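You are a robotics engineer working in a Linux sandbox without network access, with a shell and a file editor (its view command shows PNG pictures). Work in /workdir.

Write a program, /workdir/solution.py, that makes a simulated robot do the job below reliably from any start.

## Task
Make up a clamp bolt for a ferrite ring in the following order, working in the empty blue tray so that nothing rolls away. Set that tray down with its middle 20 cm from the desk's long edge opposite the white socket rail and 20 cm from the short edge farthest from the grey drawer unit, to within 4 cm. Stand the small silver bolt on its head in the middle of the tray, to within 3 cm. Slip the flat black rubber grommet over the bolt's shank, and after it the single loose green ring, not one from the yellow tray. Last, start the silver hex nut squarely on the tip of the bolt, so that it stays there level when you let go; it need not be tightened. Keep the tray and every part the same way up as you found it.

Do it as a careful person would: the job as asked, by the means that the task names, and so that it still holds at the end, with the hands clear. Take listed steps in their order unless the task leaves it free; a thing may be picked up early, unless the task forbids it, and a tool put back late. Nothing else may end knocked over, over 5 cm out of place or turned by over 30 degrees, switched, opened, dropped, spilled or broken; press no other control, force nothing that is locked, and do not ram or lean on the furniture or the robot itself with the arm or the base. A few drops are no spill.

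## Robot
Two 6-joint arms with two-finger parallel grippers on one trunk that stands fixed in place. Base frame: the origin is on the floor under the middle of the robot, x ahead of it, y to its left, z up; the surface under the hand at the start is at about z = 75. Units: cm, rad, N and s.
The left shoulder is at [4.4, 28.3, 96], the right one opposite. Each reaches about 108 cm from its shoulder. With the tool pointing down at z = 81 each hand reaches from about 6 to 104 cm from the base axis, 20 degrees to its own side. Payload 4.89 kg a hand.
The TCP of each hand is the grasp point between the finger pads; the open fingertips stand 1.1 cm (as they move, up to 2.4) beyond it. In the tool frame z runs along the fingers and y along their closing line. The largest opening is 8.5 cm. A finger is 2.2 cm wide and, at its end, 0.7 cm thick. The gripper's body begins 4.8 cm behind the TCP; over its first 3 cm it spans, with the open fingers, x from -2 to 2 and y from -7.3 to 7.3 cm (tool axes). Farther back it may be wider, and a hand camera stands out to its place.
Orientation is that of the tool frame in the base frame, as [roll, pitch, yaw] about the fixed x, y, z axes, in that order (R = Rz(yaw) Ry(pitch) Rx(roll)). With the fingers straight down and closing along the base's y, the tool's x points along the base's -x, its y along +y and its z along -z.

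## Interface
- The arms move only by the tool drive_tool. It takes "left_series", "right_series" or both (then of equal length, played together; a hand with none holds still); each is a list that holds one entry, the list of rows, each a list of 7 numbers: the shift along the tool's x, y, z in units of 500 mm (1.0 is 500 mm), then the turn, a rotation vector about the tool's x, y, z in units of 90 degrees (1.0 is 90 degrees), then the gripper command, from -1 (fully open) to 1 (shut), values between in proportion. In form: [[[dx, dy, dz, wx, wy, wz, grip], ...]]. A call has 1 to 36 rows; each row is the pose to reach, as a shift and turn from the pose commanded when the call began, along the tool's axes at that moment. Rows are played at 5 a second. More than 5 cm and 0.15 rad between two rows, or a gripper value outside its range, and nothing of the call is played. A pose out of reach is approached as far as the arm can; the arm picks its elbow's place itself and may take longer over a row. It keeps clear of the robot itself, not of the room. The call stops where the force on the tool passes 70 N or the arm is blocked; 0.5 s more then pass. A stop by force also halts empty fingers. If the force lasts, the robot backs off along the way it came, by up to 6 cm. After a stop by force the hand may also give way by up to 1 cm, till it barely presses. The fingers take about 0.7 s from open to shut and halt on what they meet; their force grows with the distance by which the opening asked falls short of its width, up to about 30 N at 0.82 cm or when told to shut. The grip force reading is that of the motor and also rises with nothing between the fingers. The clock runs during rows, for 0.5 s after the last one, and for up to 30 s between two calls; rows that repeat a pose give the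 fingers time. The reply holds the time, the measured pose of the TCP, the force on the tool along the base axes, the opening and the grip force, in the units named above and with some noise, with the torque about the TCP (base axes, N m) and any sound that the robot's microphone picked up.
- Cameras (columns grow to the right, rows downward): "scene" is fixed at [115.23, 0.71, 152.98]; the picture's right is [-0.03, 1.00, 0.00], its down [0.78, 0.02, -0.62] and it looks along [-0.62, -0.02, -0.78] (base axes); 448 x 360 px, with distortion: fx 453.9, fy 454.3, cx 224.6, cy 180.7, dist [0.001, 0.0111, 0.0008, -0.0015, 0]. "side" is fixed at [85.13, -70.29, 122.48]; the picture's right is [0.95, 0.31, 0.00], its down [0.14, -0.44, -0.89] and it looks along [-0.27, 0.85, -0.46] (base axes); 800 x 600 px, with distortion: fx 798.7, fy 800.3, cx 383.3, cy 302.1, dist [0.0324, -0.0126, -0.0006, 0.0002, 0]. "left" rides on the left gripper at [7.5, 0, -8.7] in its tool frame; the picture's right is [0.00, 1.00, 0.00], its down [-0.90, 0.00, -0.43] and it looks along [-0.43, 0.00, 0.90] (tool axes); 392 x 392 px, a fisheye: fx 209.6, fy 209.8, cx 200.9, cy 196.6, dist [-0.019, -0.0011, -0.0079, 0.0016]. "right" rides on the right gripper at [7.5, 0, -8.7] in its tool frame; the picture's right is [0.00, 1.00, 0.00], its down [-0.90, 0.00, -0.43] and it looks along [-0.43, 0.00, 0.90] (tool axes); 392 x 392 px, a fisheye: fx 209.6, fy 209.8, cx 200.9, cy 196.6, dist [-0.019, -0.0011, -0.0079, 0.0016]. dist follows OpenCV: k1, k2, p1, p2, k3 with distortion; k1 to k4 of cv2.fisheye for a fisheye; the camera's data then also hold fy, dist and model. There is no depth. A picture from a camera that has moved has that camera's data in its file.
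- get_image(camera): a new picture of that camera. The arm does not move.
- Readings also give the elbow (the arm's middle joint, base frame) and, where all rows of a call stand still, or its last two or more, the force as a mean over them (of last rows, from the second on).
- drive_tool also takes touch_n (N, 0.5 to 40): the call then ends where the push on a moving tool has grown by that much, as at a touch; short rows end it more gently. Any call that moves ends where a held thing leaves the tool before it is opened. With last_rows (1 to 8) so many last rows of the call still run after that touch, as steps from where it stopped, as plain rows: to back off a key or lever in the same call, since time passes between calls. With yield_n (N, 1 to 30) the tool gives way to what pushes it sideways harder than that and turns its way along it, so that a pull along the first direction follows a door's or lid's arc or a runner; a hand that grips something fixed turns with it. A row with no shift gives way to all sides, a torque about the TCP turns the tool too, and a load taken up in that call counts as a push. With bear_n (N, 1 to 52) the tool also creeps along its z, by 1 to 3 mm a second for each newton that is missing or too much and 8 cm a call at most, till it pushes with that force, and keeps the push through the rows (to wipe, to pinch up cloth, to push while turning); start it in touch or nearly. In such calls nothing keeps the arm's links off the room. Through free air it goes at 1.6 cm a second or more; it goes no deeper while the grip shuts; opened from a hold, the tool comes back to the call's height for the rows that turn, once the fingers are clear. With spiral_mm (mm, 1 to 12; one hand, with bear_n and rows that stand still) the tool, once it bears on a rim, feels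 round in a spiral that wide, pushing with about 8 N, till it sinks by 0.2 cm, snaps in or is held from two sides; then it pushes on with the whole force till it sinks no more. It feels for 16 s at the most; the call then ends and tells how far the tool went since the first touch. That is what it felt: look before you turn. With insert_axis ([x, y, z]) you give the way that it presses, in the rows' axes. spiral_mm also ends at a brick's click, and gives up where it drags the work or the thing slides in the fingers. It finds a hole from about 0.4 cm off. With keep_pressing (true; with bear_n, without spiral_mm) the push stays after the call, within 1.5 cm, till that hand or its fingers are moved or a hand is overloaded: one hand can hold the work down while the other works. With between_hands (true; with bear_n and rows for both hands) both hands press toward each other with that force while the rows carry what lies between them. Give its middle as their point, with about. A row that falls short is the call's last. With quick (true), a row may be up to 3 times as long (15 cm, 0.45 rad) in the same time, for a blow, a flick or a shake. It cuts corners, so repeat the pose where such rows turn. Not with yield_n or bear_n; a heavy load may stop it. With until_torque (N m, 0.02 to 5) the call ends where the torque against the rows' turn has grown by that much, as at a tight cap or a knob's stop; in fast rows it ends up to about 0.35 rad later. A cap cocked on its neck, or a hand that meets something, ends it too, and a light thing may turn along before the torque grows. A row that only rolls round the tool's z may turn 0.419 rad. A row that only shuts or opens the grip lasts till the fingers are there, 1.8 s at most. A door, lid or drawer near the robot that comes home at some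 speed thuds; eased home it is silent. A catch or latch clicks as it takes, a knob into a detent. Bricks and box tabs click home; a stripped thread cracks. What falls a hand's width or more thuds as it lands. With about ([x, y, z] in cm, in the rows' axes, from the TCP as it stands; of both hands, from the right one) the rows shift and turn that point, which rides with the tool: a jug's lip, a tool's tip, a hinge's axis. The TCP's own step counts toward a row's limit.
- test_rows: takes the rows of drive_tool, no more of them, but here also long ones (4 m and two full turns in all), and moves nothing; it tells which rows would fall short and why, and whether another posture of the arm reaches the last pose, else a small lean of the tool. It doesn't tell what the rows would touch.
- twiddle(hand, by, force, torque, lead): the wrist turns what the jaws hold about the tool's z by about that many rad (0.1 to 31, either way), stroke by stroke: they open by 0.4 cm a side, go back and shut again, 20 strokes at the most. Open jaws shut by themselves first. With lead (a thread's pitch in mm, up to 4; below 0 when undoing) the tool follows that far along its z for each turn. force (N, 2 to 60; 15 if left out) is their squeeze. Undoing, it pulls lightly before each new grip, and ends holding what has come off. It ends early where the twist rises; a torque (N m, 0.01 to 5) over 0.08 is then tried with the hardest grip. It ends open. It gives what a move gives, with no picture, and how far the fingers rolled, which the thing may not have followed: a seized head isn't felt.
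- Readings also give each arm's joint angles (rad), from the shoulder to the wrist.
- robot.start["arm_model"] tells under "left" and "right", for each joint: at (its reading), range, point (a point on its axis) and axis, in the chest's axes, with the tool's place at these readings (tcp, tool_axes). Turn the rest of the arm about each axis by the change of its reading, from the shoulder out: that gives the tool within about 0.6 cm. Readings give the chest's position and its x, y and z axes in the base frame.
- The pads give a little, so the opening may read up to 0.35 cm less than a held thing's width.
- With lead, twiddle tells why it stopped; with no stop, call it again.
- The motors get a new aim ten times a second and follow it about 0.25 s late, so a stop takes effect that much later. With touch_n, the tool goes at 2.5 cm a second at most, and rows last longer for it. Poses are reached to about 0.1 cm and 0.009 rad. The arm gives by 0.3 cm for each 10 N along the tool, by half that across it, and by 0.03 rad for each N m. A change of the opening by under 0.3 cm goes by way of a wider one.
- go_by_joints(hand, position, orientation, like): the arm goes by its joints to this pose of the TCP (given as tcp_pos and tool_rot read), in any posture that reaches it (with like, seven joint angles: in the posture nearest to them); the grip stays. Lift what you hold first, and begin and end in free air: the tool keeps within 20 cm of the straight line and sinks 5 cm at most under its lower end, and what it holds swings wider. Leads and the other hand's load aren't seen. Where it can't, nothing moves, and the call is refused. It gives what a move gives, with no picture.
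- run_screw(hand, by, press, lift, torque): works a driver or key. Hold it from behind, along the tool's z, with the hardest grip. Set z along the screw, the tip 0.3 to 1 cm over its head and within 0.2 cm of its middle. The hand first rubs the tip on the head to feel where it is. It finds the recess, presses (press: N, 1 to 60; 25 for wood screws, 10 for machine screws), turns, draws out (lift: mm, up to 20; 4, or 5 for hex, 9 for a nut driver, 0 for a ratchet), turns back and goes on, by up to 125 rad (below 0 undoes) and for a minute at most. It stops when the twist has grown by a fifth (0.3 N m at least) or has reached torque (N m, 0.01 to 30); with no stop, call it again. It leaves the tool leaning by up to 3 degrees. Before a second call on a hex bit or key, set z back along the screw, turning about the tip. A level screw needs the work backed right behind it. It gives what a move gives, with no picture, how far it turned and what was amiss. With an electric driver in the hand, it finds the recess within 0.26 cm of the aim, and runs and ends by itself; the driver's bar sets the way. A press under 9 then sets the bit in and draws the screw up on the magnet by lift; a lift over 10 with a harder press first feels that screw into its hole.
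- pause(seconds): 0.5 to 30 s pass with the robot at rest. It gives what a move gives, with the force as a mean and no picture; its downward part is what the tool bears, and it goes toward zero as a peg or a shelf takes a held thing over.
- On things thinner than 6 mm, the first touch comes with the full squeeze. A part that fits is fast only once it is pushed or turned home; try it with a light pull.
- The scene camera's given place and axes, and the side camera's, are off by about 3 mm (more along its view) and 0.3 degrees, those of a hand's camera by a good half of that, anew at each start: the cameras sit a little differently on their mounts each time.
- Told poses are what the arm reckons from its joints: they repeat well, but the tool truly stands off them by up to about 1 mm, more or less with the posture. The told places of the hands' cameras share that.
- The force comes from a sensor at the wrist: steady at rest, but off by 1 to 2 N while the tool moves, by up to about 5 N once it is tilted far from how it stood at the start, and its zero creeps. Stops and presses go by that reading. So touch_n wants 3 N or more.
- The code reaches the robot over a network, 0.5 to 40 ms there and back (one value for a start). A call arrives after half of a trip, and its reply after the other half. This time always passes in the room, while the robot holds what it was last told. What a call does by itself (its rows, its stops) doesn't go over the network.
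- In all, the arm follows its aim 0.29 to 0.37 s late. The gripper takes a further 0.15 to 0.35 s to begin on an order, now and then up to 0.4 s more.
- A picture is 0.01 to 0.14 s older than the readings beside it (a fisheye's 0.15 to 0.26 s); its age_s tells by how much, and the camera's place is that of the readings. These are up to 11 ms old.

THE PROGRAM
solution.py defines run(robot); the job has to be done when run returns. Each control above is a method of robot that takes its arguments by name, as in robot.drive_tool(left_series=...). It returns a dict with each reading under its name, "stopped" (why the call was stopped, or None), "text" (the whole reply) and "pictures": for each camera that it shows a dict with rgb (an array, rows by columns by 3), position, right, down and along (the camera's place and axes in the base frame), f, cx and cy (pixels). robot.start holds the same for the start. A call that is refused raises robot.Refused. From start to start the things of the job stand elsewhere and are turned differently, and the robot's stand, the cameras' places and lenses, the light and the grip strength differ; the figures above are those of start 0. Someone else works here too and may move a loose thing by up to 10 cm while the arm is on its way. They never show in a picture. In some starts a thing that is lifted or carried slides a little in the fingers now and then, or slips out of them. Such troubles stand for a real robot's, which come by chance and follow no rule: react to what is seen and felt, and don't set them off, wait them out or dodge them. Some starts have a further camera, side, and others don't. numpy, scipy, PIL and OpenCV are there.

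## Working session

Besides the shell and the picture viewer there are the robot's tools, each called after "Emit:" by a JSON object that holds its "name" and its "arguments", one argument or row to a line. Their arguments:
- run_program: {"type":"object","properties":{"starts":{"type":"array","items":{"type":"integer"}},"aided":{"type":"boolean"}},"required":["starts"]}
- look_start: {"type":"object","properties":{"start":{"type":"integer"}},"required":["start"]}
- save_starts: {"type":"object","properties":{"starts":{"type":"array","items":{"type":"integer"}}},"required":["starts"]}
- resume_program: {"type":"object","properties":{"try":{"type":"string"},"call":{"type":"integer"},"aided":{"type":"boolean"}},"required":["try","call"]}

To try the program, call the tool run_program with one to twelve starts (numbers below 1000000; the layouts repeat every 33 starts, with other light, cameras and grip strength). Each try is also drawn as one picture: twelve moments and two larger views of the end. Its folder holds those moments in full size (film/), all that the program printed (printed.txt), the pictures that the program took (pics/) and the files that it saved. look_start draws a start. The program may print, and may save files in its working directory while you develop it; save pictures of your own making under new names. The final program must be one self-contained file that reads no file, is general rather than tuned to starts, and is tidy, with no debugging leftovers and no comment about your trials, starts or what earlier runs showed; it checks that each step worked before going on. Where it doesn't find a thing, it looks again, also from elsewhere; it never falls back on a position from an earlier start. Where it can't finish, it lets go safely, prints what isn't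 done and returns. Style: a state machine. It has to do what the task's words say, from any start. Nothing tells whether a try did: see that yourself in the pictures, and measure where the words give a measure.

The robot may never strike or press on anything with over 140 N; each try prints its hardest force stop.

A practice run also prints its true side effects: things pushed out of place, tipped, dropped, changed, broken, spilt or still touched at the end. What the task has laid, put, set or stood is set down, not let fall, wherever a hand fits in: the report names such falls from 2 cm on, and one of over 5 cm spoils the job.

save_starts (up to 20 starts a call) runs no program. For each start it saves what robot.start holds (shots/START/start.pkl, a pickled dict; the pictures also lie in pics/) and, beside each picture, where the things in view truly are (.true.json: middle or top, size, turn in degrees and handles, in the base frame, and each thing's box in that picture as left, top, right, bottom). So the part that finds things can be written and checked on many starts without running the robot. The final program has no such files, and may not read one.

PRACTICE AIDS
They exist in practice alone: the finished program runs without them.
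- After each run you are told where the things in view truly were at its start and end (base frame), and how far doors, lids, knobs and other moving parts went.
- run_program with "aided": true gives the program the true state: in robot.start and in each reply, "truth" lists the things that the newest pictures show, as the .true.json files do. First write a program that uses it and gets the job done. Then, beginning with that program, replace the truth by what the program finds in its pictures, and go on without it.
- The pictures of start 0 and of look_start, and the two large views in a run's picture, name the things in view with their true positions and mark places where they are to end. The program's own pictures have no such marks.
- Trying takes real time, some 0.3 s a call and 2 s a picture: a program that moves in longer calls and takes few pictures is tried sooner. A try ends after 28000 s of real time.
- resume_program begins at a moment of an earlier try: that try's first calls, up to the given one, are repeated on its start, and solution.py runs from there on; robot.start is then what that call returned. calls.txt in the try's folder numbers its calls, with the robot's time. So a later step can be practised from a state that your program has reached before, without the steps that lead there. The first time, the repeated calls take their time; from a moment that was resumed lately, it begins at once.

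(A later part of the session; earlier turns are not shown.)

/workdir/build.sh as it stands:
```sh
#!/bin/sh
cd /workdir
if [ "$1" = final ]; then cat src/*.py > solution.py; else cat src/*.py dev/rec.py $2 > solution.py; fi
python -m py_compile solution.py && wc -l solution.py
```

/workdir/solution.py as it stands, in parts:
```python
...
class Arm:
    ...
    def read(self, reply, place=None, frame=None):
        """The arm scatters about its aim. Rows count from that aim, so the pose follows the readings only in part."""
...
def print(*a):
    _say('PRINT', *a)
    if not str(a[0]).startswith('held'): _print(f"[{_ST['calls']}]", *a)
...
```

```bash
cd /workdir && cat src/b_view.py src/c_spots.py src/d_match.py src/e_big.py
```

```text
def light(rgb):
    return (np.float32(rgb) / 255) ** 1.4


class View:
    """One picture of a hand camera, with the pose and the opening of that hand."""

    def __init__(self, picture, tcp, axes, opening, bias=(0.0, 0.0, 0.0)):
        self.rgb = np.ascontiguousarray(picture["rgb"], np.uint8)
        self.eye = np.array(picture["position"], float) - axes @ bias
        u, _, vt = np.linalg.svd(np.array([picture[k] for k in ("right", "down", "along")], float))
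        self.frame = u @ vt
        self.focal = np.array([picture["f"], picture.get("fy", picture["f"])])
        self.centre = np.array([picture["cx"], picture["cy"]])
        self.lens = np.append(np.array(picture.get("dist", np.zeros(4)))[3::-1], 1.0)
        self.tcp, self.axes, self.opening = tcp, axes, opening
        self.painted = np.zeros(self.rgb.shape[:2], np.uint8)

    def cover(self, points):
        hull = cv2.convexHull(np.int32(self.project(points).round()))
        return cv2.fillConvexPoly(np.zeros_like(self.painted), hull, 1)

    def without(self, points, spared=None):
        """This view with the thing that spans these points painted over, except where a part is in front of it."""
        view = copy(self)
        view.painted = cv2.dilate(self.cover(points), np.ones((5, 5), np.uint8))
        if spared:
            view.painted &= 1 - self.cover(spared.corners)
        surroundings = cv2.medianBlur(cv2.inpaint(self.rgb, view.painted, 3, cv2.INPAINT_TELEA), 61)
        view.rgb = np.where(view.painted[..., None], surroundings, self.rgb)
        return view

    def hues(self):
        """This view without its light and shade."""
        view = copy(self)
        view.rgb = np.uint8(np.clip(self.rgb - self.rgb.mean(-1, keepdims=True) + 128, 0, 255))
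        return view

    def palette(self, point):
        """Weights for colours that discount the hues in which the ground around a point varies, as wood does."""
        crop = cv2.getRectSubPix(self.rgb, (71, 71), tuple(self.project(point).tolist()))
        usual = grain = (light(crop) - light(cv2.medianBlur(crop, 51))).reshape(-1, 3)
        for _ in range(4):
            spread, hues = np.linalg.eigh(np.cov(usual.T) + 2e-5 * np.eye(3))
            usual = grain[((grain @ hues) ** 2 / spread).sum(1) < 9]
        return np.float32(hues * np.sqrt((spread[0] + 2e-4) / (spread + 2e-4))).T

    def project(self, points):
        q = (points - self.eye) @ self.frame.T
        r = np.hypot(q[..., 0], q[..., 1]) + 1e-9
        angle = np.minimum(np.arctan2(r, q[..., 2]), 1.5)
        return q[..., :2] * (angle * np.polyval(self.lens, angle**2) / r)[..., None] * self.focal + self.centre

    def rays(self, pixels):
        m = (pixels - self.centre) / self.focal
        r = np.hypot(m[..., 0], m[..., 1]) + 1e-9
        angle = r
        for _ in range(5):
            angle = r / np.polyval(self.lens, angle**2)
        return np.concatenate([m * (np.sin(angle) / r)[..., None], np.cos(angle)[..., None]], -1) @ self.frame

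    def ground(self, pixels, z):
        """Where the rays of these pixels meet the level z."""
        rays = self.rays(pixels)
        return self.eye[:2] + rays[..., :2] / rays[..., 2:] * (z - self.eye[2])

    def shows(self, points):
        """Whether these points are in the picture and not behind the gripper."""
        uv = self.project(points)
        size = np.array(self.rgb.shape[1::-1])
        inside = np.all((uv > 1) & (uv < size - 2), -1)
        inside &= np.linalg.norm(uv - self.centre, axis=-1) < 0.54 * size[0]
        eye, d = (self.eye - self.tcp) @ self.axes, (points - self.eye) @ self.axes
        per_x = d[..., 1:] / np.maximum(-d[..., :1], 1e-6)
        front, back, body = (eye[1:] + per_x * (eye[0] - x) for x in (FINGER_HALF, -FINGER_HALF, 2.0))
        past_tips = (front[..., 1] > fingertip(self.opening) + 0.5) | (d[..., 0] >= 0)
        between = (np.abs(back[..., 0]) < self.opening / 2) & (body[..., 1] > -3.3)
        return inside & (past_tips | between)

    def from_above(self, low, high, z, cell):
        """The level z between two corners, as an image indexed by [x, y]: (colours, seen, places)."""
        xy = np.stack(np.meshgrid(*(np.arange(a, b, cell) for a, b in zip(low, high)), indexing="ij"), -1)
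        uv = self.project(at(xy, z)).astype(np.float32)
        return cv2.remap(self.rgb, uv, None, cv2.INTER_LINEAR), self.shows(at(xy, z)), xy


def blur(image, sigma):
    return cv2.GaussianBlur(np.asarray(image, np.float32), (0, 0), sigma)


@dataclass(frozen=True)
class Spot:
    """Something small that stands out in one picture."""

    xy: np.ndarray
    colour: str  # None if it can't be told
    weight: float  # 1 for a clear spot with nothing around it


def find_spots(view, region):
    """The spots that a picture shows in a region, and all places there that are not plain ground."""
    cell, span = 0.15, 1.1 * (view.eye[2] - DESK_Z) + 4
    rgb, seen, xy = view.from_above(view.eye[:2] - span, view.eye[:2] + span, DESK_Z + 0.4, cell)
    seen &= region(xy)
    desk = seen & (np.linalg.norm(xy - view.eye[:2], axis=-1) < span)
    if desk.sum() < 2000:
        return [], np.zeros((0, 2))
    nearby = (blur(rgb * seen[..., None], 8) + 1e-3 * np.median(rgb[desk], 0)) / (blur(seen, 8)[..., None] + 1e-3)
    rgb[~seen] = nearby[~seen]
    colour, ground = blur(rgb, 0.8) + 20, np.float32(cv2.medianBlur(rgb, 31)) + 20
    contrast = np.log(colour / ground)
    usual = contrast[desk]
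    for _ in range(3):
        whiten = np.linalg.inv(np.linalg.cholesky(np.cov(usual.T) + 2e-5 * np.eye(3))).T
        usual = usual[((usual @ whiten) ** 2).sum(-1) < 12]
    odd = np.float32(((contrast @ whiten) ** 2).sum(-1) * seen)
    energy = np.sqrt(blur(odd, 0.25 / cell))
    r = np.hypot(*np.mgrid[-22:23, -22:23]) * cell
    collar = np.float32((r > 2.0) & (r < 3.3))
    seen = cv2.erode(np.uint8(seen), np.ones((7, 7), np.uint8)) > 0
    busy, shown = (cv2.filter2D(np.float32(mask), -1, collar) for mask in (seen & (energy > 4), seen))
    crowding = busy / (shown + 1)
    spots = []
    for i, j in np.argwhere((energy == cv2.dilate(energy, np.uint8(r < 2.0))) & (energy > 3.5) & desk & seen):
        near = np.linalg.norm(xy - xy[i, j], axis=-1) < 2.0
        share = np.maximum(odd[near] - 0.3 * energy[i, j] ** 2, 0)
        share /= share.sum()
        red, green, blue = tint = share @ colour[near]
        if green > 1.06 * max(red, blue):
            name = "green"
        elif tint.mean() < 0.62 * ground[i, j].mean():
            name = "black"
        else:
            name = "silver" if max(red / blue, blue / red) < 1.1 * ground[i, j, 0] / ground[i, j, 2] else "other"
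        middle = np.round(share @ np.argwhere(near)).astype(int)
        weight = min((energy[i, j] - 3) / 7, 1) * np.exp(-crowding[tuple(middle)] / 0.3)
        spots.append(Spot(share @ xy[near], name, float(weight)))
    return spots, xy[desk & seen & (energy > 6)]


@dataclass(frozen=True)
class Part:
    kind: str
    xy: np.ndarray
    z: float = DESK_Z  # the level that it stands on
    yaw: float = 0.0  # where a corner of its hexagon points, or the tip of a fallen bolt
    match: float = 0.0  # the share of the picture's detail that its shape explains

    @property
    def fallen(self):
        return self.kind == "fallen bolt"

    @property
    def corners(self):
        return np.vstack([prism.corners(self.yaw) for prism in SHAPES[self.kind]]) + at(self.xy, self.z)


class Patch:
    """The bit of a picture around some parts. It explains the pixels by the parts' faces,
    each of whatever colour suits best, so that only their outlines count and not the light."""

    FINE = 2

    def __init__(self, view, parts, margin=3):
        self.view = view
        corners = np.vstack([part.corners for part in parts])
        outline = view.project(corners)
        self.low = np.floor(outline.min(0)).astype(int) - margin - 2
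        self.size = np.ceil(outline.max(0)).astype(int) + margin + 3 - self.low
        steps = [low + (np.arange(n * self.FINE) + 0.5) / self.FINE - 0.5 for low, n in zip(self.low, self.size)]
        rays = view.rays(np.stack(np.meshgrid(*steps), -1))
        self.slopes = np.float32(rays[..., :2] / np.minimum(rays[..., 2:], -0.05))
        self.grain = 1.2 * apart(corners.mean(0), view.eye) / view.focal[0] / self.FINE
        hull = np.zeros(self.size[::-1], np.uint8)
        cv2.fillConvexPoly(hull, cv2.convexHull(np.int32(np.round(outline - self.low))), 1)
        self.grid = np.stack(np.meshgrid(*map(np.arange, self.size)), -1) + self.low
        self.mask = cv2.distanceTransform(1 - hull, cv2.DIST_L2, 3) <= margin - 0.5
        self.palette = view.palette(corners.mean(0))
        clear = self.mask & (cv2.remap(view.painted, np.float32(self.grid), None, cv2.INTER_NEAREST) == 0)
        if clear.sum() > self.mask.sum() / 2:
            self.mask = clear
        self.u, self.v = np.meshgrid(*(np.linspace(-1, 1, n, dtype=np.float32) for n in self.size))
        self.ground = [np.ones_like(self.u), self.u, self.v, self.u**2, self.v**2, self.u * self.v]

    def disc(self, part, radius):
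        """The pixels within this radius of the middle of a part's top."""
        return np.linalg.norm(self.view.ground(self.grid, part.corners[:, 2].max()) - part.xy, axis=-1) < radius

    def pixels(self, spread=0):
        """The colours under the mask, for each shift of it by up to spread pixels."""
        size = self.size + 2 * spread
        middle = self.low - spread + (size - 1) / 2
        crop = cv2.getRectSubPix(self.view.rgb, tuple(size.tolist()), tuple(middle.tolist()), patchType=cv2.CV_32F)
        return sliding_window_view(light(crop) @ self.palette.T, self.mask.shape, (0, 1))[..., self.mask]

    def faces(self, parts, softness):
        """How much of each pixel each face takes up, found by slicing the parts from the top down."""
        slices = []
        for i, part in enumerate(parts):
            for j, prism in enumerate(SHAPES[part.kind]):
                for z in np.linspace(prism.top, prism.foot, int((prism.top - prism.foot) / 0.18) + 2):
                    slices.append((z, (i, j), part, prism))
        covered, faces = np.zeros(self.slopes.shape[:2], np.float32), {}
        for z, key, part, prism in sorted(slices, key=lambda s: -s[0] - s[2].z):
            xy = self.slopes * np.float32(part.z + z - self.view.eye[2]) + np.float32(self.view.eye[:2] - part.xy)
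            radius, depth = np.hypot(xy[..., 0], xy[..., 1]), -prism.outside(xy, part.yaw)
            if prism.hole:
                depth = np.minimum(depth, radius - prism.hole)
            new = np.maximum(np.clip(depth / self.grain + 0.5, 0, 1) - covered, 0)
            covered += new
            bore = (radius < (prism.radius + prism.hole) / 2) & (prism.hole > 0)
            shares = {"top": new} if z == prism.top else {"wall": new * ~bore, "bore": new * bore}
            if z == prism.foot:
                shares["through"] = (1 - covered) * bore
            for name, share in shares.items():
                if prism.hole or name in ("top", "wall"):
                    faces[*key, name] = faces.get((*key, name), 0) + share
        faces["rest"] = 1 - covered
        size, sigma = tuple(self.size.tolist()), softness * self.FINE
        return {k: cv2.resize(blur(f, sigma), size, interpolation=cv2.INTER_AREA) for k, f in faces.items()}

    def basis(self, parts, softness=1.0):
        faces = self.faces(parts, softness)
        rest = faces.pop("rest")
        columns = [rest * g for g in self.ground]
        for (_, _, name), share in faces.items():
            columns += [share * g for g in self.ground[:{"top": 3, "wall": 2}.get(name, 1)]]
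        return np.stack([c[self.mask] for c in columns], 1).astype(float)

    @staticmethod
    def left_over(pixels, basis):
        gram = basis.T @ basis + 1e-3 * np.eye(basis.shape[1])
        return pixels - pixels @ basis @ np.linalg.solve(gram, basis.T)

    def unexplained(self, pixels, parts=(), softness=1.0):
        plain = np.stack([g[self.mask] for g in self.ground], 1).astype(float)
        noise = 3e-5 * (self.palette**2).sum() * self.mask.sum()
        return (self.left_over(pixels, self.basis(parts, softness) if parts else plain) ** 2).sum((-1, -2)) + noise

    def share_explained(self, pixels, parts, softness=1.0):
        return 1 - self.unexplained(pixels, parts, softness) / self.unexplained(pixels)


def search(view, parts, within, swing=0.0):
    """Shift the parts together, by up to so many cm, and turn the first, to where they suit the picture best.
    It turns about the point that lies swing behind its middle."""
    lead = parts[0]
    place, sides = at(lead.xy, lead.z + 0.4), SHAPES[lead.kind][0].sides
    spread = int(np.ceil(within * view.focal[0] / apart(place, view.eye)))
    yaws = lead.yaw + np.arange({0: 1, 4: 18, 6: 3}[sides]) * np.pi / 9
    trials = [[replace(lead, xy=lead.xy + swing * (unit(yaw) - unit(lead.yaw)), yaw=yaw), *parts[1:]] for yaw in yaws]
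    patch = Patch(view, sum(trials, []))
    pixels = patch.pixels(spread)
    detail = patch.unexplained(pixels)
    scores = np.array([1 - patch.unexplained(pixels, trial) / detail for trial in trials])
    weights = detail**0.6 if lead.fallen else 1.0  # or else a long part is matched to one end of itself
    k, dv, du = np.unravel_index((scores * weights).argmax(), scores.shape)
    shift = view.ground(view.project(place) + [du - spread, dv - spread], place[2]) - lead.xy
    found = [replace(p, xy=p.xy + shift, match=float(scores[k, dv, du])) for p in trials[k]]
    if lead.fallen and not swing:  # a glaring head suits any yaw, so the shank is sought all around it
        return search(view, found, 0.4, 0.8)
    return found


def refine(view, parts):
    """Fit place and turn to a fraction of a pixel: of the last part, and of those under it as one."""
    patch = Patch(view, parts)
    pixels = patch.pixels()[0, 0]

    def moved(q):
        steps = [q[1:4]] * (len(parts) - 1) + [q[-3:]]
        return [replace(p, xy=p.xy + d[:2], yaw=p.yaw + 2 * d[2]) for p, d in zip(parts, steps)]

    def miss(q):
        return np.append(patch.left_over(pixels, patch.basis(moved(q), 1 + 2 * q[0])), 0.02 * q)

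    def slopes(q):
        here = miss(q)
        return np.stack([(miss(q + 0.004 * e) - here) / 0.004 for e in np.eye(len(q))], 1)

    limit = np.array([0.3] + [0.4] * 3 * len(parts[:2]))
    q = least_squares(miss, 0 * limit, slopes, (-limit, limit), x_scale=0.05, xtol=3e-3, ftol=1e-3, max_nfev=12).x
    match = float(patch.share_explained(pixels, moved(q), 1 + 2 * q[0]))
    return [replace(p, match=match) for p in moved(q)]


def colours(view, part):
    """The colour of a part's top faces and that of its surroundings."""
    patch = Patch(view, [part], 4)
    patch.palette = np.eye(3)
    faces, pixels = patch.faces([part], 1.0), patch.pixels()[0, 0] ** (1 / 1.4)
    top = sum(share for key, share in faces.items() if key[-1] == "top")
    return [pixels @ w / (w.sum() + 1e-9) + 0.02 for w in (top[patch.mask] ** 4, faces["rest"][patch.mask] ** 4)]


def colour_suits(view, part):
    top, rest = colours(view, part)
    red, green, blue = top
    brassy, greenish = (green - blue) / (green + blue), green > 1.08 * max(red, blue)
    if part.kind == "ring":
        in_yellow_tray = rest[1] > max(0.8 * rest[0], 1.7 * rest[2])
        return greenish and not in_yellow_tray
    if part.kind == "grommet" and part.z > DESK_Z:
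        return top.max() < min(0.7 * rest.max(), 2.0 * top.min()) and not greenish
    if part.kind == "grommet":
        return top.mean() < min(0.62 * rest.mean(), 0.5) and top.max() < 1.6 * top.min() and not greenish
    if part.kind == "spacer":
        return brassy > 0.025 and green < 1.02 * red < 1.5 * green or top.min() > 0.97  # glare makes brass white
    if part.fallen:  # it mirrors what is around it
        return not greenish
    return brassy < 0.07 and top.max() < 1.33 * top.min() and top.mean() > 0.55 * rest.mean()


def identify(view, xy, z, kinds):
    """The kind of part that a spot is likeliest to be. Only what has plain ground around it counts."""
    fits = []
    for kind in kinds:
        part, = search(view, [Part(kind, np.array(xy, float), z)], 1.0)
        if part.match > 0.3 and colour_suits(view, part):
            part, = refine(view, [part])
            wide = Patch(view, [part], 10 if z == DESK_Z else 6)
            fits.append(replace(part, match=float(wide.share_explained(wide.pixels()[0, 0], [part]))))
    best = max(fits, key=lambda p: p.match, default=None)
    return best if best and best.match > LEAST_MATCH[best.kind] else None


def gain(patch, parts, fewer):
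    """How much of what the fewer parts leave unexplained is explained by these."""
    pixels = patch.pixels()[0, 0]
    return float(1 - patch.unexplained(pixels, parts) / patch.unexplained(pixels, fewer))


def polish(part, score, steps):
    """Shift and turn a part by ever smaller steps to where it scores best."""
    for step in steps:
        part = max((replace(part, xy=part.xy + step * np.array(d)) for d in product((0, -1, 1), repeat=2)), key=score)
        if part.kind == "nut":
            part = max((replace(part, yaw=part.yaw + 2.6 * step * k) for k in (0, -1, 1, 2)), key=score)
    return part


def find_ring(view, ring, nut):
    """The ring near this place, or None. It is sought by its hue, and fitted by its outer edges."""
    hues = view.hues()
    ring, = search(hues, [ring], 1.2)
    red, green, blue = colours(hues, ring)[0]
    if ring.match < 0.5 or green < 1.03 * max(red, blue):
        return None
    patch = Patch(view, [ring], 6)
    for steps in ((0.2, 0.1), (0.1, 0.05, 0.025)):
        patch.mask = patch.disc(ring, 1.6) & ~patch.disc(ring, 0.85) & ~patch.disc(replace(nut, xy=ring.xy), 0.75)
        ring = polish(ring, lambda part: patch.share_explained(patch.pixels()[0, 0], [part]), steps)
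    return ring


def find_tip(view, bolt, ring):
    """The bolt, by the end of it that shines in the ring's dark bore."""
    patch = Patch(view, [ring])
    patch.mask = patch.disc(ring, 0.66)
    pixels = patch.pixels()[0, 0]

    def score(part):
        faces = patch.faces([part, ring], 1.0)
        tip, shank, rim = faces[0, 1, "top"], faces[0, 1, "wall"], faces[1, 0, "top"]
        columns = [patch.ground[0], tip, rim, *(shank * g for g in patch.ground[:4])]
        return -(patch.left_over(pixels, np.stack([c[patch.mask] for c in columns], 1).astype(float)) ** 2).sum()

    bolt = max((replace(bolt, xy=ring.xy + 0.1 * np.array(d)) for d in product(range(-3, 4), repeat=2)), key=score)
    return polish(bolt, score, (0.05, 0.025, 0.012))


def find_nut(view, stack, nut):
    """The nut wherever on top of the stack it suits best, with its gain as the match."""
    ring = stack[-1]
    nuts = [replace(nut, xy=ring.xy + 0.2 * np.array(d)) for d in product(range(-5, 6), repeat=2) if np.hypot(*d) < 5.2]
    patch = Patch(view, [*nuts, ring])

    def score(part):
        return patch.share_explained(patch.pixels()[0, 0], [*stack, part])

    patch.mask = patch.disc(ring, 1.0)
    nut = max(nuts, key=score)
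    patch.mask |= patch.disc(nut, 0.72)
    nut = polish(nut, score, (0.1, 0.05, 0.025, 0.012))
    return replace(nut, match=gain(patch, [*stack, nut], stack))


def upper_stack(view, xy):
    """The stack around a ring that a picture shows near a place. The nut's gain tells whether that is there."""
    bolt, grommet, ring, nut = (Part(kind, xy, TRAY_FLOOR + seat) for kind, seat in SEATS.items())
    ring = find_ring(view, ring, nut)
    if not ring:
        return []
    bolt = find_tip(view, bolt, ring)
    stack = [bolt, replace(grommet, xy=bolt.xy), ring]
    return [*stack, find_nut(view, stack, nut)]


def lower_stack(view, xy):
    """The bolt that a picture shows near a place, and the grommet, whose gain tells whether that is there."""
    parts = [Part(kind, xy, TRAY_FLOOR + SEATS[kind]) for kind in ("bolt", "grommet")]
    one, two = (refine(view, search(view, parts[:count], 1.2)) for count in (1, 2))
    grommet = replace(two[1], match=gain(Patch(view, one + two, 2), two, one))
    bolt = two[0] if grommet.match > LEAST_GAIN else one[0]
    return [bolt, grommet] if bolt.match > 0.6 else []


def read_stack(views, xy, within):
    """The parts that two opposite views show stacked near a place, and how far apart the views put them."""
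    for read, verdict in ((upper_stack, np.mean), (lower_stack, min)):
        first, second = (read(view, xy) for view in views)
        if first and second and apart(first[-2].xy, second[-2].xy) < within:
            stack = [replace(a, xy=(a.xy + b.xy) / 2, match=min(a.match, b.match)) for a, b in zip(first, second)]
            whole = verdict([first[-1].match, second[-1].match]) > LEAST_GAIN
            return stack if whole else stack[:-1], second[-2].xy - first[-2].xy
    return [], None


@dataclass(frozen=True)
class Frame:
    """A place and a turn on the desk: the desk's near corner, or the tray's middle."""

    xy: np.ndarray
    yaw: float

    def local(self, xy):
        return turned(xy - self.xy, -self.yaw)

    def place(self, local):
        return self.xy + turned(local, self.yaw)


def find_corner(view):
    """The desk's corner that points at the robot, with the desk in its first quadrant."""
    cell, edge = 0.4, 70
    rgb, seen, xy = view.from_above(view.eye[:2] - 50, view.eye[:2] + 50, DESK_Z, cell)
    red, green, _ = np.moveaxis(blur(rgb, 1.0) + 20, -1, 0)
    wood = np.where(seen, np.clip((red - green) / (red + green), -0.05, 0.15), np.nan).astype(np.float32)
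    best = 0.0, None
    for yaw in np.radians(np.arange(-90, 0, 1.0)):
        grid = Frame(view.eye[:2], yaw).place(xy - view.eye[:2])
        index = np.float32((grid - xy[0, 0]) / cell)
        upright = cv2.remap(wood, index[..., 1], index[..., 0], cv2.INTER_LINEAR, borderValue=np.nan)
        steps = [np.nan_to_num(np.roll(upright, -2, axis) - np.roll(upright, 2, axis)) for axis in (0, 1)]
        steps = np.tanh(np.array(steps) / 0.05)
        score = np.minimum(cv2.blur(steps[0], (edge, 3), anchor=(0, 1)), cv2.blur(steps[1], (3, edge), anchor=(1, 0)))
        if score.max() > best[0]:
            best = score.max(), Frame(grid.reshape(-1, 2)[score.argmax()], yaw)
    if best[0] < 0.45:
        return None
    local = best[1].local(xy)
    quadrants = [seen & np.all(np.abs(local - middle) < 6, -1) for middle in ((8, 8), (8, -8), (-8, 8), (-8, -8))]
    desk, *floor = [np.median(wood[q]) for q in quadrants if q.any()]
    return best[1] if len(floor) >= 2 and desk > max(floor) + 0.03 else None


def blue_footprint(view):
    """What looks blue both at the level of the tray's rim and at that of its foot: (blue, seen, places)."""
    blue = seen = True
    for z in (DESK_Z, DESK_Z + TRAY_HEIGHT):
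        rgb, shown, xy = view.from_above(view.eye[:2] - 32, view.eye[:2] + 32, z, 0.1)
        red, green, b = np.moveaxis(np.float32(rgb) + 8, -1, 0)
        mask = np.uint8(shown & (b > 1.25 * red) & (b > 1.1 * green))
        outlines = cv2.findContours(mask, cv2.RETR_EXTERNAL, cv2.CHAIN_APPROX_SIMPLE)[0]
        filled = cv2.drawContours(mask, outlines, -1, 1, cv2.FILLED) > 0  # glare and shade inside have no hue
        blue, seen = blue & filled, seen & shown
    return blue, seen, xy


def tray_is_there(view, tray):
    blue, seen, xy = blue_footprint(view)
    beyond = (np.abs(tray.local(xy)) - TRAY_HALF).max(-1)
    inside, outside = seen & (beyond < -0.7), seen & (beyond > 0.7) & (beyond < 2.5)
    return (inside & ~blue).sum() <= 0.25 * inside.sum() and (outside & blue).sum() <= 0.1 * outside.sum()


def blue_patches(view):
    """Broad blue things as (area, Frame, size), the largest first."""
    blue, _, xy = blue_footprint(view)
    disc = cv2.getStructuringElement(cv2.MORPH_ELLIPSE, (21, 21))
    blue = cv2.morphologyEx(np.uint8(blue), cv2.MORPH_CLOSE, np.ones((5, 5), np.uint8))
    blue, patches = cv2.morphologyEx(blue, cv2.MORPH_OPEN, disc), []
    for outline in cv2.findContours(blue, cv2.RETR_EXTERNAL, cv2.CHAIN_APPROX_NONE)[0]:
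        middle, size, angle = cv2.minAreaRect(np.float32(xy[outline[:, 0, 1], outline[:, 0, 0]]))
        frame = Frame(np.array(middle), np.radians(angle + 90 * (size[0] < size[1])))
        patches.append((cv2.contourArea(outline) / 100, frame, np.sort(size)[::-1]))
    return sorted(patches, key=lambda p: -p[0])


def find_tray(view):
    for area, frame, size in blue_patches(view):
        if np.all(np.abs(size - 2 * TRAY_HALF) < 0.8) and area > 0.8 * size.prod():
            return frame
    return None
```

```bash
cd /workdir && ./build.sh final && cp solution.py /tmp/solution_049.py && grep -n "truth\|open(\|pickle\|np.save\|imwrite" solution.py; python - <<'E'
import ast,re
src=open('/workdir/solution.py').read()
t=ast.parse(src)
names=set()
for n in ast.walk(t):
    if isinstance(n,(ast.FunctionDef,ast.ClassDef)): names.add(n.name)
for n in t.body:
    if isinstance(n,ast.Assign):
        for x in n.targets:
            if isinstance(x,ast.Name): names.add(x.id)
    if isinstance(n,(ast.Import,ast.ImportFrom)):
        for a in n.names: names.add(a.asname or a.name)
for nm in sorted(names):
    if len(re.findall(r'\b'+nm+r'\b',src))<2: print('unused',nm)
E
```

```text
1413 solution.py
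```

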